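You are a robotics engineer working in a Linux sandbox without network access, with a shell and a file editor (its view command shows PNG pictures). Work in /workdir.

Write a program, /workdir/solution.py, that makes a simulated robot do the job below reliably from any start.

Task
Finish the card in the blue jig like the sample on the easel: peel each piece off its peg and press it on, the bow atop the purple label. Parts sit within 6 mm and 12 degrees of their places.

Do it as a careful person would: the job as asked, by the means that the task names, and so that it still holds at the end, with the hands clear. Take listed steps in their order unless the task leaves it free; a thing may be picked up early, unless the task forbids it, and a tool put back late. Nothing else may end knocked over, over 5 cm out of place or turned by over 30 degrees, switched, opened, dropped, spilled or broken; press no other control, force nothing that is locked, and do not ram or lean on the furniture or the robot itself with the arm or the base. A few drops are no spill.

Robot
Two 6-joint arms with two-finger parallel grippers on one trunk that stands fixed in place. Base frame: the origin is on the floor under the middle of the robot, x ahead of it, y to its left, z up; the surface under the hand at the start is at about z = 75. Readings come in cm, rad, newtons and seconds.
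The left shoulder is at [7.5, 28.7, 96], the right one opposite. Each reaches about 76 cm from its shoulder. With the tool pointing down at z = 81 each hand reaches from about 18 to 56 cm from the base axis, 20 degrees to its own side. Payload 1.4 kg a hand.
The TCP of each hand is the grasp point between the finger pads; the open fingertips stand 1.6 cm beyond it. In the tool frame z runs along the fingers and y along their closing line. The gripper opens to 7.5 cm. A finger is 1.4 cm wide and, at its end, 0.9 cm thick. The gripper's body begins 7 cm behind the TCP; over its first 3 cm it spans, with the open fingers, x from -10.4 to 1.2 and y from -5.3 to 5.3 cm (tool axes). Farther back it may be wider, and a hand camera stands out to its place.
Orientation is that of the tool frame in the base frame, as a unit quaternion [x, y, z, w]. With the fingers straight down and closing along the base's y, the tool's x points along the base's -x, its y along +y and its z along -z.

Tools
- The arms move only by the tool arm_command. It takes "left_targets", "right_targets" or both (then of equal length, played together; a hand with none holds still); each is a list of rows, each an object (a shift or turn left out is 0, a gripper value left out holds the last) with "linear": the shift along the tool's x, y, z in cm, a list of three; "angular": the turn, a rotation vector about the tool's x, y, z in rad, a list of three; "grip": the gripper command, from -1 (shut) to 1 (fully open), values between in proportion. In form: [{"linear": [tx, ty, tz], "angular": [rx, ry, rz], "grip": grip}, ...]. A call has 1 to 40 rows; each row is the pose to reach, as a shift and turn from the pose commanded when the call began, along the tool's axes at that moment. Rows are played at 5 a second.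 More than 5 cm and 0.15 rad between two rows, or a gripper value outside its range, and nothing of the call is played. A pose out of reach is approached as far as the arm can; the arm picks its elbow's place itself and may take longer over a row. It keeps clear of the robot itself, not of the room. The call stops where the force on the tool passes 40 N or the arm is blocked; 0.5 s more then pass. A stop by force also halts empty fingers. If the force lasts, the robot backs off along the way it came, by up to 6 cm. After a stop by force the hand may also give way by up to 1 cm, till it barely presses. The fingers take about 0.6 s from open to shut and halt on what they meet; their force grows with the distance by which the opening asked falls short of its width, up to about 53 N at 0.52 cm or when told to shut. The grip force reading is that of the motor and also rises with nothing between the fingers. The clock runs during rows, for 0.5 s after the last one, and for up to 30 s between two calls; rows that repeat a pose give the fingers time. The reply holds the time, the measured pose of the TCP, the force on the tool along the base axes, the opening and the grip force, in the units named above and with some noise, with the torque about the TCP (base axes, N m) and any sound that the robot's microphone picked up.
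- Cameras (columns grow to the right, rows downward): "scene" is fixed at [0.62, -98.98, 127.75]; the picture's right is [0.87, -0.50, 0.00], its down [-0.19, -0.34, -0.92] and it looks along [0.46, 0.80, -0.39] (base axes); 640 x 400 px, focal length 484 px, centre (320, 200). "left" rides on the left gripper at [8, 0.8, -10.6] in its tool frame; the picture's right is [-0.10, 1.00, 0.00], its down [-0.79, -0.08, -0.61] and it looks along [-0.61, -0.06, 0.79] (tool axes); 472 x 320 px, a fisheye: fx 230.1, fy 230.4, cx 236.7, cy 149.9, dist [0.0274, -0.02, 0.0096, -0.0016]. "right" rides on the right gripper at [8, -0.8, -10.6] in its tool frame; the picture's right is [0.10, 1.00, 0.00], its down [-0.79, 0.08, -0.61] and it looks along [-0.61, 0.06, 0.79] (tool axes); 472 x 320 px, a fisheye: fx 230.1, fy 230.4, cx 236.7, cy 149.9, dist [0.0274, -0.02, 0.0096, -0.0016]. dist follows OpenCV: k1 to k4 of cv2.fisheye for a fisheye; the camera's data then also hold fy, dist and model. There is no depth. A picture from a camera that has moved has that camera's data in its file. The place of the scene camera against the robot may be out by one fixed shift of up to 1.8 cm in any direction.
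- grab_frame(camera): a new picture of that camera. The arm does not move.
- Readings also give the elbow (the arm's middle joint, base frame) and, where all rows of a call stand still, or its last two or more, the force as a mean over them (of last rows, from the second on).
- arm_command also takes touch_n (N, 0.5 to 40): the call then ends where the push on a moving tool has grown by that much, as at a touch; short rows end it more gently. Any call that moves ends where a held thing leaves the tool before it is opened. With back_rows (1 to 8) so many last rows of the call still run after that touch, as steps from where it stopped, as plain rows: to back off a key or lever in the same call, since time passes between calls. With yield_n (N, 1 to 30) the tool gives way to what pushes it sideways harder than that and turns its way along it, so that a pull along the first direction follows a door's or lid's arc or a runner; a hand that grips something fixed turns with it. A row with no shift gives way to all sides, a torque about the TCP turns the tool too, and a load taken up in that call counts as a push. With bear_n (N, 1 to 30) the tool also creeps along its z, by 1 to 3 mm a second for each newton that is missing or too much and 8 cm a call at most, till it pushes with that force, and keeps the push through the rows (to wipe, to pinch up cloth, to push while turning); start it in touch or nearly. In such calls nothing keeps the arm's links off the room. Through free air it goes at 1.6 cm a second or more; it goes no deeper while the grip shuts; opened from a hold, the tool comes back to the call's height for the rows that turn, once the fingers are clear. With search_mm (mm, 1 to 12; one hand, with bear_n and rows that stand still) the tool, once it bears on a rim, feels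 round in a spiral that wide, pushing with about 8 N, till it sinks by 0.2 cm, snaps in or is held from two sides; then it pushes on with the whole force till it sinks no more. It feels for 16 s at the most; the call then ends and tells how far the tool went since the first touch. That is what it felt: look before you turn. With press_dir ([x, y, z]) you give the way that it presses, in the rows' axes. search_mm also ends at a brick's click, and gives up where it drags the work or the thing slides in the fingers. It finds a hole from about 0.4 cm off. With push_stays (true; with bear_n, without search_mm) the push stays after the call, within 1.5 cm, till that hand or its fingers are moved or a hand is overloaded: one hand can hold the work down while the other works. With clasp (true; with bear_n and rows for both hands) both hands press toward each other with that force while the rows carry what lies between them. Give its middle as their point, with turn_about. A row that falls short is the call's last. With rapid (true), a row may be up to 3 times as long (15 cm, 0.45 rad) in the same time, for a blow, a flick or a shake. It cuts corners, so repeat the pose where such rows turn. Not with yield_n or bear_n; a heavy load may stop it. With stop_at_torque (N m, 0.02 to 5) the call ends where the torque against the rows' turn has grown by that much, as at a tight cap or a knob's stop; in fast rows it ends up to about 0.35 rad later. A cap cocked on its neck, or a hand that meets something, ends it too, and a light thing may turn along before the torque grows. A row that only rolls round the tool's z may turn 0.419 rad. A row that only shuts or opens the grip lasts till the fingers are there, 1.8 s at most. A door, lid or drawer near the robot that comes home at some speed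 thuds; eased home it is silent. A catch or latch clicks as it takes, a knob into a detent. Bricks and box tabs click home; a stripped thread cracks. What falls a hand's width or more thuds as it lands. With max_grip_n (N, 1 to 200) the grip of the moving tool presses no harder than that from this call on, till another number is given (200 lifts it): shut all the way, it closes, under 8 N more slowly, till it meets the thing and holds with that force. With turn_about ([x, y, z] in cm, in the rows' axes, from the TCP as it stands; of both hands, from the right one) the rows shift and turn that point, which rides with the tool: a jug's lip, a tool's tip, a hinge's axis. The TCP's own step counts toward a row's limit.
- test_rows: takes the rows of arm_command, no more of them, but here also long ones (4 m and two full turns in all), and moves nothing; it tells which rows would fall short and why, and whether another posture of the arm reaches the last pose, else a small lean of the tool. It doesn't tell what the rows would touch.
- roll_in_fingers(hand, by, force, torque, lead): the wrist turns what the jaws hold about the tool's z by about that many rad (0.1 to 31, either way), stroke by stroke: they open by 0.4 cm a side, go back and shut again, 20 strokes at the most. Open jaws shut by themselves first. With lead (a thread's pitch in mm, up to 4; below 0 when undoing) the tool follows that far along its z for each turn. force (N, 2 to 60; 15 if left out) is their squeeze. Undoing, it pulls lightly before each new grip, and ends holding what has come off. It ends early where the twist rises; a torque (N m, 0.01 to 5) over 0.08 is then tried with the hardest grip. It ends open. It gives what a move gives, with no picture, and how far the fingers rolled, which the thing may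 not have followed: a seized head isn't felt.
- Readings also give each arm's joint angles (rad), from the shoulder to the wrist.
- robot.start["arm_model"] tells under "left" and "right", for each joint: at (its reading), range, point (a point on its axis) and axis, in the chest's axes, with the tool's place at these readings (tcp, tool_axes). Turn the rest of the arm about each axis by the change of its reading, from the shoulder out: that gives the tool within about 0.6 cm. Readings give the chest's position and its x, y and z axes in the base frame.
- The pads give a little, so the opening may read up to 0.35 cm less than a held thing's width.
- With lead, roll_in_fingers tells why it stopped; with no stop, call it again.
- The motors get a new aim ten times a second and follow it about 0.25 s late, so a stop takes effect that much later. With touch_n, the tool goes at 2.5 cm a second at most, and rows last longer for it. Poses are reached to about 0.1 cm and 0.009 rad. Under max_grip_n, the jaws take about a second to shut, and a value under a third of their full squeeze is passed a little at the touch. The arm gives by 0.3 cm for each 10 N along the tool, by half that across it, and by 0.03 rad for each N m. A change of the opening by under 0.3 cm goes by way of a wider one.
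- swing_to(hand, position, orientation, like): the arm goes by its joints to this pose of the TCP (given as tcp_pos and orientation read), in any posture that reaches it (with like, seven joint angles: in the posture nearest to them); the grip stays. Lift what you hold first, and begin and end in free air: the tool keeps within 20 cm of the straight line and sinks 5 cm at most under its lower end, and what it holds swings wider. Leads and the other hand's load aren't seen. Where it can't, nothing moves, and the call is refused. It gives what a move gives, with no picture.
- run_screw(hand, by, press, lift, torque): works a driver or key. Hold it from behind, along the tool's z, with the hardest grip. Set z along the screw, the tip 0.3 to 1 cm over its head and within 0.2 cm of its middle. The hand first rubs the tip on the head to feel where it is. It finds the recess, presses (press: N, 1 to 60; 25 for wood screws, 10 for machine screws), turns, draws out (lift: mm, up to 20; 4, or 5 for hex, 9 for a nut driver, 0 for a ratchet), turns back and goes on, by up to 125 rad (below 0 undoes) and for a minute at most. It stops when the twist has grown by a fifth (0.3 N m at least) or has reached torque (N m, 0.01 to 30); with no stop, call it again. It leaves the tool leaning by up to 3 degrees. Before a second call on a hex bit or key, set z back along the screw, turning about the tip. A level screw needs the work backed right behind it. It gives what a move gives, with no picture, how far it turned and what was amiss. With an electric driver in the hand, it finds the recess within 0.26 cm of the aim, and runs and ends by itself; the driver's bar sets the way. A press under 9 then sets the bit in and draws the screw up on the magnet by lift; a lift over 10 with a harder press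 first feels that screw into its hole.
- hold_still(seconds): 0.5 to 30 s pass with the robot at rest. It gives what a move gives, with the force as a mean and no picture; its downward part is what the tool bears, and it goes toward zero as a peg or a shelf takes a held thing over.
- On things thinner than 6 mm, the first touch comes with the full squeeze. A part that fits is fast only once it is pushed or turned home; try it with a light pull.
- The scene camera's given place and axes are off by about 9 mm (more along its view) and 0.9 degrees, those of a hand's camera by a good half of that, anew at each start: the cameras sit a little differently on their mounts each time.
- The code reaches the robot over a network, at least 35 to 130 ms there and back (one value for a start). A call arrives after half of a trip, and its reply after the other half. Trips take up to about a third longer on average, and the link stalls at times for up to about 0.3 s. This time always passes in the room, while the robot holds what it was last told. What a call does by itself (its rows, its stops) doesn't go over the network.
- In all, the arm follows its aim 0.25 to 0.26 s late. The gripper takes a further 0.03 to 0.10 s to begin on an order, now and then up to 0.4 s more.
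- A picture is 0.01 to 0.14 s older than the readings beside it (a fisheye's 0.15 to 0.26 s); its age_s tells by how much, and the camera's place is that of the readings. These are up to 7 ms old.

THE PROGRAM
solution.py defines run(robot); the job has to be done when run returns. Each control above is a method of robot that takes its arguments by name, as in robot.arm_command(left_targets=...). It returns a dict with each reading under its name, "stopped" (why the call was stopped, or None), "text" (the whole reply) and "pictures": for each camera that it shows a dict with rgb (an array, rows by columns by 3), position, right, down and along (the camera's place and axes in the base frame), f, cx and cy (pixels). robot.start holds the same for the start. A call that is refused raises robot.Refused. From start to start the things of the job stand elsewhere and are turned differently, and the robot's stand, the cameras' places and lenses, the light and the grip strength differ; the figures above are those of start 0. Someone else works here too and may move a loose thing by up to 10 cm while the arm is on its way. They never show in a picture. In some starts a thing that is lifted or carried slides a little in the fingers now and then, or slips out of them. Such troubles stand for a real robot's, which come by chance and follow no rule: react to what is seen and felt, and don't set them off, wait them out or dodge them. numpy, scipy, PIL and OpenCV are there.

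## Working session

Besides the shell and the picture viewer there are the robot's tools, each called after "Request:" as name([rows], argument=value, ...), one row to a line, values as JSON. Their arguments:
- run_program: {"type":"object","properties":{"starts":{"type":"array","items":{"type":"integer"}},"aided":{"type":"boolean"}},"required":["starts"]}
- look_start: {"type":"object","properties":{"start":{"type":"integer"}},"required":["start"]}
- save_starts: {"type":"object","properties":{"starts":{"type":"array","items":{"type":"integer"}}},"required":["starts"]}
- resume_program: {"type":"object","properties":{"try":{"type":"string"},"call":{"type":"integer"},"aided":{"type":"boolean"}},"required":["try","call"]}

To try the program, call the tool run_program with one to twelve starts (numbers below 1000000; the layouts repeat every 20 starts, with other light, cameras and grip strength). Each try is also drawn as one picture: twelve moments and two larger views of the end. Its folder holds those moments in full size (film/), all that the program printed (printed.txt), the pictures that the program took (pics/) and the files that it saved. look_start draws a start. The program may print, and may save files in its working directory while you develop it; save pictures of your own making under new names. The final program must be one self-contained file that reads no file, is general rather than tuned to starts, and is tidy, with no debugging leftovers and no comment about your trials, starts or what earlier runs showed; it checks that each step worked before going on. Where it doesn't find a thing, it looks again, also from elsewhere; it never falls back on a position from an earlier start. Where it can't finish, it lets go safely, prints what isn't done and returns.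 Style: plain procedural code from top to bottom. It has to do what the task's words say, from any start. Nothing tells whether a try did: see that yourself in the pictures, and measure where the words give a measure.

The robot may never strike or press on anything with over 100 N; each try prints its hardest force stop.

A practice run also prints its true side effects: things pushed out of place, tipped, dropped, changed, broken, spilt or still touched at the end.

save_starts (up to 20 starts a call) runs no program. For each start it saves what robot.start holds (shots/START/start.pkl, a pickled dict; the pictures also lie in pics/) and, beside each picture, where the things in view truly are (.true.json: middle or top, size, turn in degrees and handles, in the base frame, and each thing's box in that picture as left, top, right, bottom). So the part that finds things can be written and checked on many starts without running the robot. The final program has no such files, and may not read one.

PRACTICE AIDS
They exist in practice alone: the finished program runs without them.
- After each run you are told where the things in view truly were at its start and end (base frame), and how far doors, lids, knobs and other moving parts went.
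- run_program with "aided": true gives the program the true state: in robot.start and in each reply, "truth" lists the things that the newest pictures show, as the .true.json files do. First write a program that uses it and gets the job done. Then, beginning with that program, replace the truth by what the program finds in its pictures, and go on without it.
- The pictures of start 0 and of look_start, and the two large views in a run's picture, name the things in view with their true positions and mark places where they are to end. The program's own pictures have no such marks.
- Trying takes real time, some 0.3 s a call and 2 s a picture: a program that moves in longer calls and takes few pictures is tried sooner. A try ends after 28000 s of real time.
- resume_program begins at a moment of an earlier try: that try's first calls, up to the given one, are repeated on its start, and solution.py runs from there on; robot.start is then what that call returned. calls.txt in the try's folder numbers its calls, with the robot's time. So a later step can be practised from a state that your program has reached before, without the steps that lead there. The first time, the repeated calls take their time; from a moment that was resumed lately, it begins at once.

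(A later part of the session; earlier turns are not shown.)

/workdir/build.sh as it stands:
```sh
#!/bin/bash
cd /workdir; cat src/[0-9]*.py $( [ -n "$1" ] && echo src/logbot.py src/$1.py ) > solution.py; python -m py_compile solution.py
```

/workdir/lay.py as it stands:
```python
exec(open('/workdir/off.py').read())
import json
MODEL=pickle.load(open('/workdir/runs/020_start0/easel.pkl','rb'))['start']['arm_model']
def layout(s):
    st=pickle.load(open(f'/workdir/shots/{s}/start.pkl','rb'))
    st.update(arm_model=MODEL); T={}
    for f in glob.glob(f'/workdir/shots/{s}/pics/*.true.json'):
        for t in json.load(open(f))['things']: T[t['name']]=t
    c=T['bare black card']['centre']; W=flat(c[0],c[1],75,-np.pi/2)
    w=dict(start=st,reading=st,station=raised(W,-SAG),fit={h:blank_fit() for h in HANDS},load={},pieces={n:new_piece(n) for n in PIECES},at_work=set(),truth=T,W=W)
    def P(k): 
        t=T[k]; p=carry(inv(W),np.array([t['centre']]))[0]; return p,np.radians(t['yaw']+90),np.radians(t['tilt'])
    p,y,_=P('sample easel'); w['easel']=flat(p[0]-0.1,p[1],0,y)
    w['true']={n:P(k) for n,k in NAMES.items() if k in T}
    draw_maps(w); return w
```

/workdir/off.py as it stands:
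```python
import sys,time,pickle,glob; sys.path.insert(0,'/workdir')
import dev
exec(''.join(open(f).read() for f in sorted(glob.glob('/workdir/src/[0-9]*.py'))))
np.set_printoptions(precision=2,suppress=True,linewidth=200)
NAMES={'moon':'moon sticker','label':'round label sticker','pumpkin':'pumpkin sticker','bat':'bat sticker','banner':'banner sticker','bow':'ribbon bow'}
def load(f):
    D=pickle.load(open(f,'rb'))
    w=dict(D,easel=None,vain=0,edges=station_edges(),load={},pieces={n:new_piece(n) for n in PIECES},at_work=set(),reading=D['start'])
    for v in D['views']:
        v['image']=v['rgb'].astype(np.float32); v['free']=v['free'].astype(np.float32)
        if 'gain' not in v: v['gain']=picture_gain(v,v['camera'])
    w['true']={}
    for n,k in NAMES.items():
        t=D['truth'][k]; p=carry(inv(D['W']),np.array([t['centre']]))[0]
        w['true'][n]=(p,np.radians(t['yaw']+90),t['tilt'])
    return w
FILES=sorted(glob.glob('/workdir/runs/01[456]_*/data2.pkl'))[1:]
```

```bash
cd /workdir; cat src/60_find.py src/70_plan.py
```

```text
# ---------------------------------------------------------------- finding the pieces

LOOSE, LEVEL = (0.3, 0.3, 0.3, 1.0, 1.0, 1.0), (1e-4, 1e-4, 0.3, 0.6, 0.6, 1e-3)


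def upright(views, piece, T):
    """The pose turned so that the piece's lettering reads right."""
    if piece["name"] not in LETTERING:
        return T
    poses = T @ flat(0, 0, 0, np.radians(np.arange(0, 360, 2 if piece["name"] in ROUND else 180)))
    return poses[sum(lettering_match(view, piece, poses) for view in views).argmax()]


def bedded(w, views, piece, T):
    """The pose, raised out of what is under the piece, and laid flat if the piece lies on level ground."""
    rings = along_rim(piece["outline"], 0.3) * np.linspace(0, 1.15, 9)[:, None, None]
    firm = obstacles(w, piece, loose=False)
    for _ in range(2):
        underside = carry(T, rings[:7] - piece["face"] * UP)
        sunk = np.percentile(height_at(firm, underside) - underside[..., 2], 93)
        if 0.05 < sunk < 1.5:
            T = fit_piece(w, views, piece, raised(T, sunk + 0.05), (0.05, 0.05, 0.3, 0.6, 0.6, 0.01))[0]
    around = height_at(obstacles(w, piece), carry(T, rings))
    under = around[:7]
    level, borne = under.max() + piece["face"], np.mean(under > under.max() - 0.05)
    height, tilt = T[2, 3] - level, np.arccos(min(T[2, 2], 1))
    alone = np.ptp(around) < 0.05 and abs(height) < 0.8
    doubt, most = (0.45, 0.4) if piece["name"] == "bow" else (0.35 if borne > 0.9 else 0.12, 0.16)
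    if alone or height > 1.0 or (borne > 0.5 and -0.3 < height < most and tilt < doubt):
        return fit_piece(w, views, piece, flat(T[0, 3], T[1, 3], level, heading(T)), LEVEL)[0]
    return T


def recognise(w, views, piece, areas, avoid=()):
    """The pose of a piece from all the views that show it within the areas (middle, reach), and those views."""
    pumpkin = w["pieces"]["pumpkin"]["pose"]
    if piece["name"] == "banner" and pumpkin is not None:
        avoid = [*avoid, carry(pumpkin, np.array([[0, -1.5, 0]]))[0, :2]]
    spots = [(*spot(w, view, piece, *area, avoid), view) for view in views for area in areas]
    fits = [fit_piece(w, [view], piece, T, LOOSE[:5] + (0.3,))
            for score, T, view in sorted(spots, key=lambda found: -found[0])[:3] if score > 0.3]
    for T, shown, match in sorted(fits, key=lambda fit: -fit[2][0]):
        if shown[0] > 0.5 and match[0] > 0.8 and all(np.linalg.norm(T[:2, 3] - point) > 1.3 for point in avoid):
            T, shown, match = fit_piece(w, views, piece, T, LOOSE)
            good = [v for v, s, m in zip(views, shown, match) if s > 0.5 and m > 0.8]
            if good and len(good) < len(views):
                T = fit_piece(w, good, piece, T, LOOSE)[0]
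            if good:
                return upright(good, piece, bedded(w, good, piece, T)), good
    return None, []


def find_missing(w, views):
    """Look through the views for the pieces whose places are not known. The bare, dark card could pass for the bow."""
    areas = [((20, 6, 0.7), (32, 19)), ((22, 0, PEG_TOP + 0.4), (9, 6))]
    card = lattice(np.linspace(-4.5, 4.5, 7), np.linspace(-6, 6, 9))[..., :2].reshape(-1, 2)
    bare = card[np.linalg.norm(card - PIECES["moon"][4][:2], axis=1) > 4]
    for piece in reversed(w["pieces"].values()):
        if piece["pose"] is None:
            avoid = piece["refuted"] + list(bare) * (piece["name"] == "bow")
            piece["pose"] = recognise(w, views, piece, areas, avoid)[0]
    redraw(w)
    return all(piece["pose"] is not None for piece in w["pieces"].values())


def search(w):
    """Look where the missing pieces were last seen, and then all over, until every piece is found."""
    views = []
    for x, y in [p["last"] for p in w["pieces"].values() if p["pose"] is None and p["last"]] + SURVEY:
        view = look_at(w, np.array([x, y, 0.0]), 24, w["searched"].setdefault((x, y), []))
        if view:
            w["searched"][x, y].append({"camera": view["camera"]})
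            views.append(view)
            if find_missing(w, views[-2:]):
                return True
    for piece in w["pieces"].values():
        piece["refuted"].clear()
    return False


def lose(piece):
    piece.update(last=tuple(piece["pose"][:2, 3].round()), pose=None, pressed=False)


def keep_track(w, views, but):
    """Forget the places of pieces that the views show to be gone, and look for them in the same views."""
    for piece in w["pieces"].values():
        if piece is not but and piece["pose"] is not None and not piece["pressed"]:
            T, shown, match = fit_piece(w, views, piece, piece["pose"], LOOSE)
            if (match[shown > 0.5] > 0.8).sum() > 1:
                piece["pose"] = bedded(w, views, piece, T)
            elif (shown > 0.8).any() and not (match > 0.7).any():
                lose(piece)
    find_missing(w, views)


def measure(w, piece):
    """Measure a piece from two sides. False if it is not where it was thought to be."""
    point, views, found = piece["pose"][:3, 3], [], None
    for _ in range(4):
        view = look_at(w, point, 17.5, views)
        if view is None:
            break
        views.append(view)
        found, good = recognise(w, views, piece, [(point, (3, 3))])
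        if len(good) > 1 or (not good and len(views) > 1):
            break
        point = point if found is None else found[:3, 3]
    if views:
        lose(piece)
        piece["pose"] = found
        piece["refuted"] = [] if found is not None else [*piece["refuted"], point[:2]]
        keep_track(w, views[-2:], piece)
    return found is not None


# ---------------------------------------------------------------- planning a grasp

def rise(heights, poses, gaps):
    """How far the poses must rise for the fingers to be free at all these gaps."""
    return np.max([-clearance(heights, poses, finger_points(g)).min(-1) for g in gaps], 0).clip(0)


def grasps(piece, at, heights, makeshift=0):
    """The ways to grip a piece at a pose; with makeshift, also the poorer ones that a tight spot may call for."""
    frames, widths, costs = grips_of(piece["name"], piece["outline"], makeshift)
    leans = np.radians(np.arange(-24, 37, 4)) if makeshift else LEANS
    index, lean, along, spare = combinations(np.arange(len(frames)), leans, [1, 0] if at[2, 2] < 0.995 else [1], [1.3, 0.7])
    frames, width = at @ frames[index], widths[index]
    slope = np.arcsin(frames[:, 2, 1])
    R = spin(np.arctan2(-frames[:, 0, 1], frames[:, 1, 1])) @ turn(np.outer(slope * along, [1, 0, 0])) @ pointing_down(0, lean)
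    corner = 0.45 * np.clip(lean / 0.35, -1, 1)
    underside = frames[:, :3, 3] - piece["face"] * at[:3, 2]
    sink = np.where(width < KNOT, -0.22, -0.13) if piece["name"] == "bow" else np.full(len(width), 0.2)
    poses = pose(R, underside - corner[:, None] * R[:, :, 0] - sink[:, None] * UP)
    skewed = width / 2 * np.abs(np.sin(slope)) * (1 - along)
    poses[:, 2, 3] -= skewed
    opening = np.minimum(width + spare, FULL_GAP)
    lift = rise(heights, poses, [opening, width])
    poses[:, 2, 3] += lift
    bite = min(piece["thick"], 0.62) + sink - np.maximum(0, lift - 0.2 * np.abs(np.sin(lean)))
    cost = costs[index] + 3 * np.abs(lean) + 14 * lean ** 2 + 1.0 * (spare < 1) + 12 * np.maximum(0, 0.4 - bite)
    ledge = rise(heights, raised(poses, -0.25), [width]) - rise(heights, raised(poses, -0.25), [opening + 1])
    cost += 3 * skewed + 2 * np.abs(slope) + 12 * ledge.clip(0)
    ways = {"pose": poses, "width": width, "opening": opening, "grounded": lift > 0.15, "cost": cost}
    return {key: values[bite > 0.24] for key, values in ways.items()}


def releases(w, hand, held, width, places, heights):
    """For each hold (the piece in the tool's axes) and each place: the tool's pose, the fall left, and the cost."""
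    poses = places @ inv(held)[:, None]
    width = np.broadcast_to(width[:, None], poses.shape[:2])
    fall = rise(heights, poses, [width, width + 0.7])
    poses[..., 2, 3] += fall
    return poses, fall, effort(w, hand, poses) + 4 * fall + 20 * np.maximum(0, fall - 0.6)


def wobble(width):
    """A cost for bringing the bow to its goal by the knot, where it can turn between the pads."""
    return 6.0 * (width < KNOT)


def goals(piece):
    return piece["goal"] @ flat(0, 0, 0, np.radians(np.arange(0, 360, 20 if piece["name"] == "moon" else 360)))


def waiting_places(w, piece, heights):
    """Free, level places beside the card where a piece can be gripped anew, and the cost of going on from each."""
    points = lattice(np.arange(9, 42.0), np.arange(-9, 19.0)).reshape(-1, 3)
    points = points[np.argsort(np.linalg.norm(carry(w["station"], points)[:, :2] - [36, 0], axis=1))]
    places = flat(points[:, :1], points[:, 1:2], 0, np.radians(np.arange(0, 360, 30)))
    rim = along_rim(piece["outline"], 0.6)
    rim *= 1 + 0.7 / np.linalg.norm(rim, axis=1)[:, None]
    around = height_at(heights, carry(places, np.concatenate([0.3 * rim, 0.7 * rim, rim])))
    places[..., 2, 3] = around.max(-1) + piece["face"]
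    free, chosen = (np.ptp(around, axis=-1) < 0.05) & (around.max(-1) < 0.7), []
    for i in np.flatnonzero(free.sum(1) > 3):
        if len(chosen) < 14 and all(np.linalg.norm(points[i] - points[j]) > 3.5 for j in chosen):
            chosen.append(i)
    places = places[chosen][free[chosen]]
    level = flat(0, 0, piece["face"])
    ways = grasps(piece, level, np.zeros(MAP_SHAPE))
    held, onward = inv(ways["pose"]) @ level, 14 + 0.1 * places[:, 0, 3]
    for hand in HANDS:
        cost = ways["cost"] + wobble(ways["width"]) + releases(w, hand, held, ways["width"], goals(piece), heights)[2].min(1)
        order = [i for i in np.argsort(cost) if cost[i] < 12 and ways["opening"][i] > ways["width"][i] + 1][:30]
        if order and len(places):
            poses = places @ inv(held[order])[:, None]
            cramped = rise(heights, poses, [ways[key][order, None] + np.zeros(len(places)) for key in ("opening", "width")])
            onward = np.minimum(onward, (cost[order, None] + effort(w, hand, poses) + 20 * cramped).min(0))
    for earlier in piece["waits"]:
        miss = difference(places, earlier)
        onward += 3 + 10 * ((np.linalg.norm(miss[:, 3:], axis=1) < 3) & (np.abs(miss[:, 2]) < 0.4))
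    return places, onward


def best_delivery(w, piece, options, heights, ready):
    """Among options (hand, holds, widths, costs), the cheapest way to the goal or else to a waiting place."""
    best = {"cost": np.inf}
    for final in (True, False) if ready else (False,):
        if best["cost"] < 7:
            break
        places, onward = (goals(piece), 0) if final else waiting_places(w, piece, heights)
        for hand, held, width, cost in options:
            order = np.argsort(cost)[:5000 // max(1, len(places))]
            order = order[cost[order] < np.inf]
            if len(order) and len(places):
                poses, fall, total = releases(w, hand, held[order], width[order], places, heights)
                total += cost[order, None] + onward + (wobble(width[order, None]) if final else 4)
                total[fall > (0.75 if final else 1.5)] = np.inf
                i, j = np.unravel_index(total.argmin(), total.shape)
                if total[i, j] < best["cost"]:
                    best = {"cost": total[i, j], "hand": hand, "index": order[i], "place": places[j], "final": final,
                            "fall": fall[i, j]}
    return best if best["cost"] < np.inf else None


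def retrial(piece, hand, poses):
    """A cost for poses like those from which this hand has failed at the piece."""
    cost = np.zeros(len(poses))
    for failed_hand, failed in piece["failed"]:
        angle, distance = np.linalg.norm(difference(poses, failed).reshape(-1, 2, 3), axis=2).T
        cost += (hand == failed_hand) * (2 * ((angle < 0.4) & (distance < 1.5)) + 2 * ((angle < 0.06) & (distance < 0.3)))
    return cost


def choose_grasp(w, piece, ready):
    """The hand and the grasp that bring a piece nearest to its goal, or None."""
    heights, found = widened(obstacles(w, piece), 0.15), []
    for makeshift, fair in enumerate((11, 20, np.inf)):
        ways, options = grasps(piece, piece["pose"], heights, makeshift), []
        for hand in HANDS if len(ways["cost"]) else []:
            cost = ways["cost"] + effort(w, hand, ways["pose"]) + 0.5 * blindness(w, hand, ways["pose"])
            cost += retrial(piece, hand, ways["pose"])
            options.append((hand, inv(ways["pose"]) @ piece["pose"], ways["width"], cost))
        best = best_delivery(w, piece, options, heights, ready)
        if best:
            found.append({key: values[best["index"]] for key, values in ways.items()} | best)
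            if best["cost"] < fair:
                break
    return min(found, key=lambda grasp: grasp["cost"], default=None)
```

```bash
cd /workdir; cat src/80_act.py; cat src/logbot.py
```

```text
# ---------------------------------------------------------------- taking, laying and pressing

def lift(w, hand, height, step=0.6):
    return glide(w, hand, above(w, hand, tips(w, hand), height), step)


def back_off(w, hand):
    """Rise clear of the work and open the hand."""
    w["load"].pop(hand, None)
    lift(w, hand, 3.2)
    set_gap(w, hand, FULL_GAP)


def touch_down(w, hand, goal, beyond=0.0):
    """Sink to a pose, or that far beyond it, until the tool bears on something. Gives how far above the pose it rests."""
    for attempt in range(6):
        stopped = glide(w, hand, raised(goal, -0.1 - min(beyond, 0.15 * attempt)), 0.2)
        height, push = tips(w, hand)[2, 3] - goal[2, 3], bearing(w, hand)
        if stopped or height < 0.02 - beyond or push > (3.5 if height < 0.15 else 8):
            break
    return height


def ease_off(w, hand):
    """Take the arm's weight off whatever the tool bears on."""
    for _ in range(3):
        if bearing(w, hand) > 2.5:
            lift(w, hand, 0.03 * bearing(w, hand))


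def hover_over(w, hand, piece, grasp):
    """Come down over a piece in stages, aiming anew at each. Gives the grasp's pose, or None if the piece is not there."""
    goal = grasp["pose"]
    if not travel(w, hand, above(w, hand, goal, 3.2)):
        return None
    set_gap(w, hand, grasp["opening"])
    for height in (1.5, 0.8):
        view = look(w, hand)
        T, shown, match = fit_piece(w, [view], piece, piece["pose"], LEVEL)
        if match[0] > 0.75 and shown[0] > 0.5 and np.linalg.norm(T[:3, 3] - piece["pose"][:3, 3]) < 0.6:
            goal, piece["pose"] = T @ inv(piece["pose"]) @ goal, T
        elif in_sight(w, view["camera"][:3, 3], piece["pose"][:3, 3], 1.0):
            return None
        glide(w, hand, above(w, hand, goal, height), 0.6)
    return goal if settle(w, hand, above(w, hand, goal, 0.7)) else None


def load_points(piece, held):
    return carry(held, piece["outline"] * [[[1]], [[0.5]]] - piece["face"] * UP).reshape(-1, 3)


def in_hand(w, hand, piece, held):
    """The held piece in the tool's axes, as the hand's camera sees it; None if it is gone.

    A bow that is held across its knot or a loop lies square to the pads."""
    view = look(w, hand)
    if not holds(w, hand):
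        return None
    squared = piece["name"] == "bow" and gap(w, hand) < KNOT
    if squared:
        pivot = inv(held)[:3, 3] * [1, 1, 0]
        held = held @ flat(*pivot, np.arctan(-held[1, 0] / held[1, 1])) @ flat(*-pivot)
    spread = (0.03, 0.03, 0.003 if squared else 0.3, 0.6, 0.6, 0.03)
    T, shown, match = fit_piece(w, [view], piece, view["tips"] @ held, spread, (0.5, 0.25, 0.12))
    if piece["name"] == "label":
        T = upright([view], piece, T)
    if match[0] > 0.7:
        held = inv(view["tips"]) @ T
    w["load"][hand] = load_points(piece, held)
    return held


def card_rim_seen(w, view):
    """How many points of the card's rim the view shows where they belong."""
    rim = w["edges"][(w["edges"][:, 6:9] == COLOURS["card"]).all(1)]
    return locate_camera(dict(w, edges=rim), view, view["camera"], (1e-3, 0.02), (4, 3))[1]


def on_card(piece):
    card = {"pose": np.eye(4), "outline": np.c_[box(*PLATES[0][2]), np.zeros(4)]}
    return overlap(piece, piece["pose"], 0.0, card) is not None


def peel(w, hand, piece):
    """Twist a gripped piece off the card. False, with the card back in the jig, if the card keeps coming along."""
    seated, start = card_rim_seen(w, look(w, hand)), tips(w, hand)
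    for twist in (0.12, 0.25):
        for angle in (twist, -twist, 0.0):
            glide(w, hand, piece["pose"] @ flat(0, 0, 0, angle) @ inv(piece["pose"]) @ start)
        lift(w, hand, 1.0, 0.4)
        if card_rim_seen(w, look(w, hand)) >= 0.65 * seated:
            return True
        settle(w, hand, raised(start, 0.35))
        touch_down(w, hand, start)
        ease_off(w, hand)
    return False


def pick(w, piece, grasp):
    """Grip a piece and lift it. Gives its pose in the tool's axes, or None."""
    hand, least = grasp["hand"], 0.5 * grasp["width"] if grasp["cost"] < AWKWARD else 0.6
    take_turn(w, hand)
    goal = hover_over(w, hand, piece, grasp)
    if goal is not None and touch_down(w, hand, goal, 0.5 * grasp["grounded"]) < 0.3:
        ease_off(w, hand)
        gripped = not set_gap(w, hand, 0, GRIP_N) and least < gap(w, hand) < grasp["width"] + 0.5
        start = tips(w, hand)
        if gripped and (not on_card(piece) or peel(w, hand, piece)):
            held = inv(start) @ piece["pose"]
            w["load"][hand] = load_points(piece, held)
            glide(w, hand, above(w, hand, start, 2.2), 0.4)
            held = in_hand(w, hand, piece, held)
            if held is not None:
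                return held
        elif gap(w, hand) > 0.6:
            set_gap(w, hand, gap(w, hand) + 0.8)
    piece["failed"].append((hand, grasp["pose"]))
    piece["setbacks"] += 1
    back_off(w, hand)
    return None


def put_down(w, hand, piece, held, way):
    """Carry the piece to a place, set it down there and let go. False if it could not be brought there."""
    place = raised(way["place"], way["fall"])
    if not travel(w, hand, above(w, hand, place @ inv(held), 2.0)):
        return False
    for height in (1.0, 0.55):
        held = in_hand(w, hand, piece, held)
        if held is None:
            return False
        glide(w, hand, above(w, hand, place @ inv(held), height), 0.5)
    if not settle(w, hand, above(w, hand, place @ inv(held), 0.5)):
        return False
    touch_down(w, hand, raised(place @ inv(held), 0.12))
    ease_off(w, hand)
    set_gap(w, hand, gap(w, hand) + 0.8)
    piece["pose"] = raised(tips(w, hand) @ held, -way["fall"])
    piece["waits"] += [place] * (not way["final"])
    return True


def move_piece(w, piece, ready):
    """Take a piece to its goal if it is ready for it and in reach, or else to a waiting place.

    A bow that lies aslant shifts as it is gripped, so it is first laid flat."""
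    ready = ready and (piece["name"] != "bow" or piece["pose"][2, 2] > 0.99)
    grasp = choose_grasp(w, piece, ready)
    if grasp is None or (grasp["cost"] > AWKWARD and not piece["hemmed"]):
        piece["hemmed"] = True
        piece["setbacks"] += 2
        return
    held, hand = pick(w, piece, grasp), grasp["hand"]
    if held is None:
        return
    origin = piece["pose"]
    piece.update(pose=None, hemmed=False, failed=[])
    redraw(w)
    heights = widened(obstacles(w), 0.15)
    option = (hand, held[None], np.array([gap(w, hand) + 0.1]), np.zeros(1))
    ways = [best_delivery(w, piece, [option], heights, ready), {"place": origin, "fall": 0.0, "final": False}]
    if not any(way and holds(w, hand) and put_down(w, hand, piece, held, way) for way in ways) and holds(w, hand):
        touch_down(w, hand, raised(tips(w, hand), 0.3 - headroom(w, tips(w, hand), hand)))
        set_gap(w, hand, gap(w, hand) + 0.8)
    if piece["pose"] is None:
        T = tips(w, hand) @ held
        piece["pose"] = flat(T[0, 3], T[1, 3], height_at(heights, T[:3, 3]) + piece["face"], heading(T))
    back_off(w, hand)
    redraw(w)


def misplacement(piece):
    """How far a piece is from its goal: cm and degrees."""
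    miss = difference(piece["pose"], piece["goal"])
    return np.linalg.norm(miss[3:]), np.degrees(np.linalg.norm(miss[:2 if piece["name"] == "moon" else 3]))


def press(w, piece):
    """Press a piece on with the shut fingertips. True if they bore on it."""
    yaw, lean = combinations(np.radians(np.arange(0, 360, 15)), LEANS[1:-1])
    R, top = pointing_down(yaw, lean), piece["pose"][:3, 3] + (piece["thick"] - piece["face"]) * UP
    poses = pose(R, top - 0.6 * np.clip(lean / 0.2, -1, 1)[:, None] * R[:, :, 0])
    costs = {hand: 6 * np.abs(lean) + 20 * rise(widened(w["fixed"], 0.15), poses, [0.1]) + effort(w, hand, poses)
             + retrial(piece, hand, poses) + 2 * (hand not in w["at_work"]) for hand in HANDS}
    hand = min(HANDS, key=lambda hand: costs[hand].min())
    goal, bore = poses[costs[hand].argmin()], False
    if costs[hand].min() > 20:
        return False
    take_turn(w, hand)
    if travel(w, hand, above(w, hand, goal, 2.5)):
        look(w, hand)
        set_gap(w, hand, 0.1, 10)
        glide(w, hand, above(w, hand, goal, 1.0), 0.6)
        if settle(w, hand, above(w, hand, goal, 0.6)) and touch_down(w, hand, goal, 0.5) < 0.35:
            stopped = command(w, hand, [{}] * 20, bear_n=PRESS_N, press_dir=(tips(w, hand)[:3, :3].T @ -UP).tolist())
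            bore = not stopped and bearing(w, hand) > 8 and is_at(w, hand, goal, 0.8, 0.2)
        back_off(w, hand)
    piece["failed"] += [(hand, goal)] * (not bore)
    return bore


def overlap(piece, at, margin, other):
    """The corners of the area that the other piece shares with the piece, laid at a pose and widened by a margin."""
    rim = carry(at, piece["outline"])[:, None, :2] + oval(0, 0, margin, margin)
    outline = carry(other["pose"], other["outline"])[:, :2]
    area, corners = cv2.intersectConvexConvex(cv2.convexHull(np.float32(rim).reshape(-1, 2)), np.float32(outline))
    return corners[:, 0] if area > 0.1 else None


def lies_on(upper, lower):
    shared = overlap(lower, lower["pose"], 0.0, upper)
    if shared is None:
        return False
    tops = [T[2, 3] - (shared.mean(0) - T[:2, 3]) @ T[:2, 2] / T[2, 2] for T in (upper["pose"], lower["pose"])]
    return tops[0] > tops[1] + 0.15


def next_piece(w):
    """The piece to work on, and whether its goal is ready for it."""
    pieces = w["pieces"]
    loose = [p for p in pieces.values() if not p["pressed"] and p["pose"] is not None and p["tries"] < TRIES]
    due = [p for p in loose if all(pieces[name]["pressed"] for name in p["base"])]
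    if not due:
        return None, False
    piece = min(due, key=lambda p: p["setbacks"] // 2)
    for step in range(len(loose)):
        others = [p for p in loose if p is not piece]
        on_goal = [p for p in others if overlap(piece, piece["goal"], 1.2, p) is not None and misplacement(piece)[0] > 0.5]
        beside = [p for p in others if overlap(piece, piece["pose"], 3.0, p) is not None and not p["hemmed"]]
        blocking = [p for p in others if lies_on(p, piece)] + on_goal * (step == 0) + beside * piece["hemmed"]
        if not blocking:
            break
        piece = blocking[0]
    return piece, any(p is piece for p in due) and not on_goal


def lay_pieces(w):
    """Bring the pieces to their places and press them on, as long as there is one to work on."""
    vain_searches = 0
    while True:
        if any(piece["pose"] is None for piece in w["pieces"].values()) and vain_searches < 2:
            vain_searches += not search(w)
        piece, ready = next_piece(w)
        if piece is None:
            return
        piece["tries"] += 1
        if measure(w, piece):
            distance, angle = misplacement(piece)
            if ready and distance < 0.44 and angle < 9.5:
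                piece["pressed"] = press(w, piece)
            else:
                move_piece(w, piece, ready)


def check_card(w):
    """Look the pressed pieces over again; those out of place are to be done anew. True if all are in place."""
    views = []
    for _ in range(2):
        views += filter(None, [look_at(w, np.array([0, 0.5, 1.2]), 21, views)])
    for piece in w["pieces"].values():
        if piece["pressed"] and views:
            T, shown, match = fit_piece(w, views, piece, piece["pose"], LEVEL)
            piece["pose"] = upright(views, piece, T)
            distance, angle = misplacement(piece)
            piece["pressed"] = distance < 0.53 and angle < 11 and all(w["pieces"][name]["pressed"] for name in piece["base"])
            if match.max() < 0.6:
                lose(piece)
    return all(piece["pressed"] for piece in w["pieces"].values())


def finish_card(w):
    """Lay the pieces, and go once more over those that the fingers have since worked beside."""
    for _ in range(4):
        lay_pieces(w)
        if check_card(w):
            for name in ("bat", "banner", "pumpkin"):
                press(w, w["pieces"][name])
            if check_card(w):
                return


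def run(robot):
    w = new_world(robot)
    if find_station(w):
        draw_maps(w)
        find_easel(w)
        finish_card(w)
        for hand in sorted(w["at_work"]):
            park(w, hand)
    left = [name for name, piece in w["pieces"].items() if not piece["pressed"]]
    print("Not done: " + ", ".join(left) if left else "All six pieces are pressed on in their places.")

import pickle, sys, time, functools, traceback
NAMES={'moon':'moon sticker','label':'round label sticker','pumpkin':'pumpkin sticker','bat':'bat sticker','banner':'banner sticker','bow':'ribbon bow','easel':'sample easel'}
np.set_printoptions(precision=2,suppress=True,linewidth=220)
def say(*a):
    with open('log.txt','a') as f: print(*a,file=f)
def show(T):
    if T is None: return 'None'
    return '(%.2f %.2f %.2f y%.0f t%.0f)'%(*T[:3,3],np.degrees(heading(T)),np.degrees(np.arccos(min(1,abs(T[2,2])))))
class LogBot:
    def __init__(s,robot):
        s.r=robot; s.truth={}; s.n=0; s.upd(robot.start); s.w=None
    def upd(s,r):
        for t in r.get('truth') or []: s.truth[t['name']]=t
    def true(s,n):
        t=s.truth.get(NAMES[n]); c=s.truth.get('bare black card')
        if not t or not c: return ''
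        p=np.array(t['centre'])-c['centre']
        return 'true(%.1f %.1f %.1f y%.0f t%.0f)'%(-p[1],p[0],t['centre'][2]-75,(t['yaw']+270)%360-180,t['tilt'])
    def __getattr__(s,k): return getattr(s.r,k)
    def grab_frame(s,**k):
        r=s.r.grab_frame(**k); s.n+=1; s.upd(r); return r
    def hold_still(s,**k):
        r=s.r.hold_still(**k); s.n+=1; return r
    def arm_command(s,**k):
        r=s.r.arm_command(**k); s.n+=1; s.upd(r); h='left' if 'left_targets' in k else 'right'; rows=k[h+'_targets']
        extra=[l for l in r['text'].split('\n') if l and not l.startswith(('left_','right_','t:','chest','left joints','right joints','truth','head pan','stops so'))]
        q=np.array(r[h+'_joint angles']); T=true_tips(s.w,h,q)[0] if s.w else np.eye(4)
        say('    #%d'%s.n,h[0],'n%d'%len(rows),np.array(rows[-1].get('linear',[])),*['%s=%s'%(a[:5],b) for a,b in k.items() if 'targets' not in a and 'dir' not in a],'->',show(T),'F',np.round(r.get(h+'_mean force',r[h+'_contact_force'])).astype(int),'gap',r[h+'_finger_gap'],r[h+'_gripper_force'],(r['stopped'] or '')[:40],str(extra)[:200] if extra else '')
        return r
def wrap(name,before=None,after=None):
    f=globals()[name]
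    def g(*a,**k):
        if before: before(*a,**k)
        r=f(*a,**k)
        if after: after(r,*a,**k)
        return r
    globals()[name]=g
VIEWS=[]
def _view(v,w,*a):
    v['n']=w['robot'].n
    say('   look #%d'%v['n'],v['hand'][0],'agree %d/%d'%(v['agree'],v['enough']),show(v['tips']),'rest',w['fit'][v['hand']]['rest']*[57,57,57,1,1,1])
    VIEWS.append({k:(x.astype(np.uint8) if k=='free' else x) for k,x in v.items() if k not in('image','maps')})
_new=new_world
def new_world(robot):
    global WORLD
    bot=LogBot(robot); WORLD=w=_new(bot); bot.w=w; return w
wrap('look',None,_view)
wrap('find_station',None,lambda r,w:say('STATION',show(w['station']),r and [v['agree'] for v in r]))
wrap('find_easel',None,lambda r,w:say('EASEL',show(w['easel']),w['robot'].true('easel')))
wrap('search',lambda w:say('SEARCH',[n for n,p in w['pieces'].items() if p['pose'] is None]),lambda r,w:[say('  found',n,show(p['pose']),w['robot'].true(n)) for n,p in w['pieces'].items() if not p['pressed']])
wrap('measure',None,lambda r,w,p:say('MEASURE',p['name'],'try',p['tries'],r,show(p['pose']),w['robot'].true(p['name']),'miss %.2f %.0f'%misplacement(p) if r else '','#%d'%w['robot'].n))
wrap('choose_grasp',None,lambda g,w,p,ready:say('GRASP',p['name'],'ready',ready,g and '%s cost %.1f final %d fall %.2f w %.1f/%.1f lean %d %s'%(g['hand'],g['cost'],g['final'],g['fall'],g['width'],g['opening'],np.degrees(np.arcsin(-g['pose'][2,0])),show(g['pose']))))
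wrap('hover_over',None,lambda r,w,h,p,g:say('  hover',show(r),show(p['pose']),w['robot'].true(p['name'])))
wrap('card_rim_seen',None,lambda r,*a:say('  rim',r))
wrap('peel',None,lambda r,*a:say('PEEL',r))
wrap('touch_down',None,lambda r,*a:say('  touch %.2f'%r))
wrap('in_hand',None,lambda r,w,h,p,held:say('  held',show(held),'->',show(r),'gap',gap(w,h),'at',show(None if r is None else tips(w,h)@r),w['robot'].true(p['name'])))
wrap('pick',None,lambda r,w,p,g:say('PICK',p['name'],'ok' if r is not None else 'FAILED','#%d'%w['robot'].n))
wrap('put_down',lambda w,h,p,held,way:say('  put to',show(way['place']),'fall %.2f'%way['fall']),lambda r,w,h,p,*a:say('PUT',p['name'],'ok' if r else 'FAILED',show(p['pose']),'#%d'%w['robot'].n))
wrap('press',None,lambda r,w,p:say('PRESS',p['name'],r,'#%d'%w['robot'].n))
wrap('travel',None,lambda r,w,h,g:r or say('  TRAVEL FAILED',h,show(g)))
wrap('check_card',None,lambda r,w:[say('CHECK',n,p['pressed'],show(p['pose']),w['robot'].true(n)) for n,p in w['pieces'].items()])
_fit=fit_piece
def fit_piece(w,views,piece,prior,spread,*a):
    r=_fit(w,views,piece,prior,spread,*a)
    if spread[0]<0.1 and len(views)==1: say('   fit',piece['name'],show(r[0]),r[1],r[2])
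    return r
_run=run
def run(robot):
    t0=time.time()
    try: _run(robot)
    except BaseException: say('CRASH',traceback.format_exc()); raise
    finally:
        w=WORLD; say('END calls',w['robot'].n,'t',w['reading']['t'],'real %.0f'%(time.time()-t0))
        pickle.dump(dict(views=VIEWS,**{k:w[k] for k in ('station','mount','fit','easel')},start={k:v for k,v in robot.start.items() if k!='pictures'}),open('views.pkl','wb'))
```

```bash
cd /workdir; cat /tmp/z.py; echo ------; cat /tmp/wd.py; echo -----; cat /tmp/reg.py; echo ----; cat /tmp/s.sh; cat sub.py; nproc
```

```text
exec(open('/tmp/wd.py').read())
out=[]
T0=flat(16.8,-10.4,0.28,np.radians(-139))
for r,ns in (('040_start77',(35,38,41)),('040_start57',(26,35))):
    w=world(r); p=w['pieces']['bow']
    for n in ns:
        v=view(w,n); m=colour_maps(w,v)
        s,T=spot(w,v,p,T0[:3,3],(3,3),[])
        F,sh,ma=fit_piece(w,[v],p,T,LOOSE[:5]+(0.3,)); F2,sh2,ma2=fit_piece(w,[v],p,T0,LEVEL)
        print(r,n,v['gain'].round(2),'spot %.2f'%s,show(T),'fit',show(F),sh.round(2),ma.round(2),'from truth',show(F2),sh2.round(2),ma2.round(2))
        px=project(v,v['camera'],lattice(np.arange(13,21,0.03),np.arange(-7,-14,-0.03),0.28))
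        a=np.uint8(255*(sample(v['rgb'],px)/255.)**0.6)[...,::-1]; b=np.uint8(255*np.dstack([sample(m['dark'],px),sample(m['shade'],px),0.5*(1-sample(m['table'],px))]).clip(0,1))
        o=((carry(T0,np.c_[BOW,np.zeros(len(BOW))])[:,:2]-[13,-7])/[0.03,-0.03]).astype(np.int32); a=a.copy(); cv2.polylines(a,[o],True,(0,255,0))
        out.append(np.vstack([a,b]))
cv2.imwrite('/tmp/v.png',np.hstack(out))
------
exec(open('/workdir/lay.py').read())
def world(r):
    D=pickle.load(open(f'/workdir/runs/{r}/views.pkl','rb'))
    w=dict(D,vain=0,edges=station_edges(),load={},pieces={n:new_piece(n) for n in PIECES},at_work=set(),reading=dict(D['start']))
    draw_maps(w); return w
def show(T): return '(%.2f %.2f %.2f y%.0f t%.0f)'%(*T[:3,3],np.degrees(heading(T)),np.degrees(np.arccos(min(1,abs(T[2,2])))))
def view(w,n):
    v=min(w['views'],key=lambda v:abs(v['n']-int(n))); v['image']=v['rgb'].astype(np.float32); v['free']=v['free'].astype(np.float32); return v
-----
import sys,re
exec(open('/tmp/wd.py').read())
from multiprocessing import Pool
def one(r):
    try: w=world(r)
    except Exception as e: return []
    log=open(f'/workdir/runs/{r}/log.txt').read()
    first=int(re.search(r'^(?:PICK|MEASURE).*#(\d+)',log,re.M).group(1))
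    L=layout(int(r.split('start')[1])%20); out=[]
    for v0 in w['views']:
        if v0['n']>first: break
        v=view(w,v0['n']); v.pop('maps',None)
        for n in sys.argv[1].split(','):
            p=w['pieces'][n]; true=L['true'][n][0]
            w2=dict(w,pieces={k:dict(q,pose=None) for k,q in w['pieces'].items()})
            if n=='banner': w2['pieces']['pumpkin']['pose']=flat(*L['true']['pumpkin'][0],L['true']['pumpkin'][1])
            for k,q in w2['pieces'].items():
                if k!=n and q['pose'] is None: q['refuted']=None
            T=recognise(w2,[v],w2['pieces'][n],[((20, 6, 0.7), (32, 19))],*([[],True] if 'wide' in sys.argv else []))[0]
            out.append((r,v['n'],n,'none' if T is None else 'ok' if np.linalg.norm(T[:2,3]-true[:2])<1.2 else 'WRONG',None if T is None else show(T)))
    return out
runs=[os.path.basename(d) for d in sorted(glob.glob('/workdir/runs/03[3-8]_*'))] if (os:=__import__('os')) else 0
cv2.setNumThreads(1)
with Pool(2) as P: R=sum(P.map(one,runs,1),[])
from collections import Counter
print(sorted(Counter((x[2],x[3]) for x in R).items()))
for x in R:
    if x[3]=='WRONG': print(x)
----
#!/bin/bash
# short summary of runs
for d in "$@"; do echo "== $d"; grep -E '^(GRASP|PICK|PUT|PRESS|PEEL|SEARCH|CRASH|END|MEASURE.*False)' $d/log.txt | awk '
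/^GRASP/{ if($5=="None") printf "[%s nograsp] ",$2; else printf "[%s %s c%s f%s l%s] ",$2,substr($5,1,1),$7,$9,$15; next}
/^PICK/{ if($3!="ok") printf "PICKFAIL%s ",$4; next}
/^PUT/{ if($3!="ok") printf "PUTFAIL%s ",$NF; next}
/^PRESS/{ printf "%s ",($3=="True"?"P":"PRESSFAIL" $4); next}
/^MEASURE/{ printf "lost(%s)%s ",$2,$NF; next}
{ printf "%s ",$0 }'; echo; done
def sub(f,a,b):
    s=open(f).read(); assert s.count(a)==1,(f,a,s.count(a)); open(f,'w').write(s.replace(a,b))
def cut(f,a,b,new):
    s=open(f).read(); assert s.count(a)==1,(f,a,s.count(a)); i=s.index(a); j=s.index(b,i+len(a)) if b else len(s); open(f,'w').write(s[:i]+new+s[j:])
2
```

```bash
cd /workdir; ./build.sh; python /tmp/z.py; cat lay.py; diff -r /tmp/src_041 src
```

```text
040_start77 35 [0.81 0.79 0.86] spot 0.25 (16.60 -10.20 0.28 y-156 t0) fit (16.71 -10.34 0.28 y-146 t3) [0.66] [0.91] from truth (16.75 -10.36 0.28 y-143 t0) [0.63] [0.9]
040_start77 38 [0.94 0.93 1.01] spot 0.25 (16.80 -10.20 0.28 y-144 t0) fit (16.79 -10.34 0.23 y-142 t1) [0.63] [0.91] from truth (16.79 -10.33 0.28 y-142 t0) [0.61] [0.9]
040_start77 41 [0.72 0.7  0.77] spot 0.22 (18.40 -9.60 0.28 y-168 t0) fit (18.29 -9.59 0.26 y-171 t3) [0.83] [0.68] from truth (16.77 -10.36 0.28 y-141 t0) [0.47] [0.92]
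040_start57 26 [0.69 0.69 0.72] spot 0.30 (16.80 -10.20 0.28 y-156 t0) fit (16.83 -10.28 0.35 y-151 t3) [0.82] [0.81] from truth (16.85 -10.34 0.28 y-144 t0) [0.75] [0.84]
040_start57 35 [0.65 0.65 0.69] spot 0.29 (16.60 -10.40 0.28 y-156 t0) fit (16.69 -10.40 0.28 y-148 t3) [0.78] [0.85] from truth (16.76 -10.41 0.28 y-143 t0) [0.73] [0.86]
exec(open('/workdir/off.py').read())
import json
MODEL=pickle.load(open('/workdir/runs/020_start0/easel.pkl','rb'))['start']['arm_model']
def layout(s):
    st=pickle.load(open(f'/workdir/shots/{s}/start.pkl','rb'))
    st.update(arm_model=MODEL); T={}
    for f in glob.glob(f'/workdir/shots/{s}/pics/*.true.json'):
        for t in json.load(open(f))['things']: T[t['name']]=t
    c=T['bare black card']['centre']; W=flat(c[0],c[1],75,-np.pi/2)
    w=dict(start=st,reading=st,station=raised(W,-SAG),fit={h:blank_fit() for h in HANDS},load={},pieces={n:new_piece(n) for n in PIECES},at_work=set(),truth=T,W=W)
    def P(k): 
        t=T[k]; p=carry(inv(W),np.array([t['centre']]))[0]; return p,np.radians(t['yaw']+90),np.radians(t['tilt'])
    p,y,_=P('sample easel'); w['easel']=flat(p[0]-0.1,p[1],0,y)
    w['true']={n:P(k) for n,k in NAMES.items() if k in T}
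    draw_maps(w); return w
diff -r /tmp/src_041/30_camera.py src/30_camera.py
39c39
<     """1 where the picture shows the table, 0 on the gripper, the slab, the floor, the tools and the easel."""
---
>     """1 where the picture shows the table, 0 on the gripper, the slab and its shadow, the floor, the tools and the easel."""
47c47,48
<     tall, shown = w["fixed"] * (w["fixed"] > w["ground"]), (points[..., 1] > TABLE_EDGE) & in_sight(w, eye, points)
---
>     lit = carry(w["station"], points)[..., 0] > SLAB_FRONT + 0.5
>     tall, shown = w["fixed"] * (w["fixed"] > w["ground"]), (points[..., 1] > TABLE_EDGE) & lit & in_sight(w, eye, points)
diff -r /tmp/src_041/45_pieces.py src/45_pieces.py
113,114c113,114
<             "goal": goal, "pose": None, "last": None, "pressed": False, "stuck": False,
<             "hemmed": False, "tries": 0, "setbacks": 0, "failed": [], "waits": [], "refuted": []}
---
>             "goal": goal, "pose": None, "last": None, "pressed": False, "hemmed": False,
>             "tries": 0, "setbacks": 0, "failed": [], "waits": [], "refuted": []}
diff -r /tmp/src_041/70_plan.py src/70_plan.py
20c20
<     sink = np.where(width < KNOT, -0.22, -0.05) if piece["name"] == "bow" else np.full(len(width), 0.2)
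---
>     sink = np.where(width < KNOT, -0.22, -0.13) if piece["name"] == "bow" else np.full(len(width), 0.2)
diff -r /tmp/src_041/80_act.py src/80_act.py
80a81,85
> def on_card(piece):
>     card = {"pose": np.eye(4), "outline": np.c_[box(*PLATES[0][2]), np.zeros(4)]}
>     return overlap(piece, piece["pose"], 0.0, card) is not None
> 
> 
88,89c93
<         if card_rim_seen(w, look(w, hand)) >= 0.45 * seated:
<             piece["stuck"] = False
---
>         if card_rim_seen(w, look(w, hand)) >= 0.65 * seated:
106c110
<         if gripped and (not piece["stuck"] or peel(w, hand, piece)):
---
>         if gripped and (not on_card(piece) or peel(w, hand, piece)):
136c140
<     piece.update(pose=raised(tips(w, hand) @ held, -way["fall"]), stuck=way["final"])
---
>     piece["pose"] = raised(tips(w, hand) @ held, -way["fall"])
193d196
<             piece["stuck"] = True
diff -r /tmp/src_041/deep.py src/deep.py
0a1
> def find_easel(w): draw_maps(w)
2,19c3,17
<     search(w); p=w['pieces']['bow']
<     if p['pose'] is None: return
<     if not measure(w,p): return
<     hand='left'; take_turn(w,hand)
<     G=pose(pointing_down(-np.pi/2,np.radians(-14)),[17.75,-9.95,0.3])
<     say('push',slab_push(w,hand,joints_for(w,hand,G)[0]), 'read',read_tips(w,hand,joints_for(w,hand,G)[0])[0][:3,3])
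<     travel(w,hand,above(w,hand,G,3.2)); set_gap(w,hand,3.2); look(w,hand)
<     glide(w,hand,above(w,hand,G,1.5),0.6); look(w,hand); glide(w,hand,above(w,hand,G,0.8),0.6)
<     for dy in (0,):
<         here=read_tips(w,hand,joints(w,hand))[0]@flat(0,0,-TIP); rows=[]
<         for dy in np.arange(0.9,-1.1,-0.15):
<             T=inv(here)@read_tips(w,hand,joints_for(w,hand,flat(0,dy,0)@G)[0])[0]@flat(0,0,-TIP)
<             rows.append({'linear':T[:3,3].tolist(),'angular':rotation_vector(T[:3,:3]).tolist()})
<         say(w['robot'].test_rows(left_targets=rows)['text'][:700])
<     touch_down(w,hand,G); touch_down(w,hand,G); ease_off(w,hand)
<     say('read',read_tips(w,hand,joints(w,hand))[0][:3,3])
<     set_gap(w,hand,0,GRIP_N)
<     glide(w,hand,above(w,hand,tips(w,hand),2.2),0.4); look(w,hand)
---
>     p=w['pieces']['bow']; hand='left'; take_turn(w,hand)
>     G=pose(pointing_down(np.pi/2,np.radians(-14)),[16.05,-9.0,0.25])
>     travel(w,hand,flat(0,2,5)@G); look(w,hand)
>     glide(w,hand,above(w,hand,G,3.2)); set_gap(w,hand,5.8); look(w,hand)
>     glide(w,hand,above(w,hand,G,1.5),0.6); look(w,hand); 
>     settle(w,hand,above(w,hand,G,0.7))
>     touch_down(w,hand,G); ease_off(w,hand)
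>     for i in range(3):
>         if glide(w,hand,flat(0,-1.2,0)@G,0.1): break
>     T=tips(w,hand)
>     for x,y in [(-0.5,0.1),(-1.0,0.4),(-1.5,0.7),(-2,0.9)]:
>         glide(w,hand,flat(x,y,0)@T,0.1); look(w,hand)
>         say('BOW',w['robot'].true('bow'))
>     glide(w,hand,flat(0.6,0,0)@tips(w,hand),0.3)
>     glide(w,hand,above(w,hand,tips(w,hand),3.2),0.4); look(w,hand)
21,23d18
<     if gap(w,hand)>0.3:
<         glide(w,hand,pose(pointing_down(-np.pi/2,np.radians(-14)),[18,0,4]),1.0); look(w,hand)
<         say('RESULT',gap(w,hand),w['robot'].true('bow'),show(tips(w,hand)))
```

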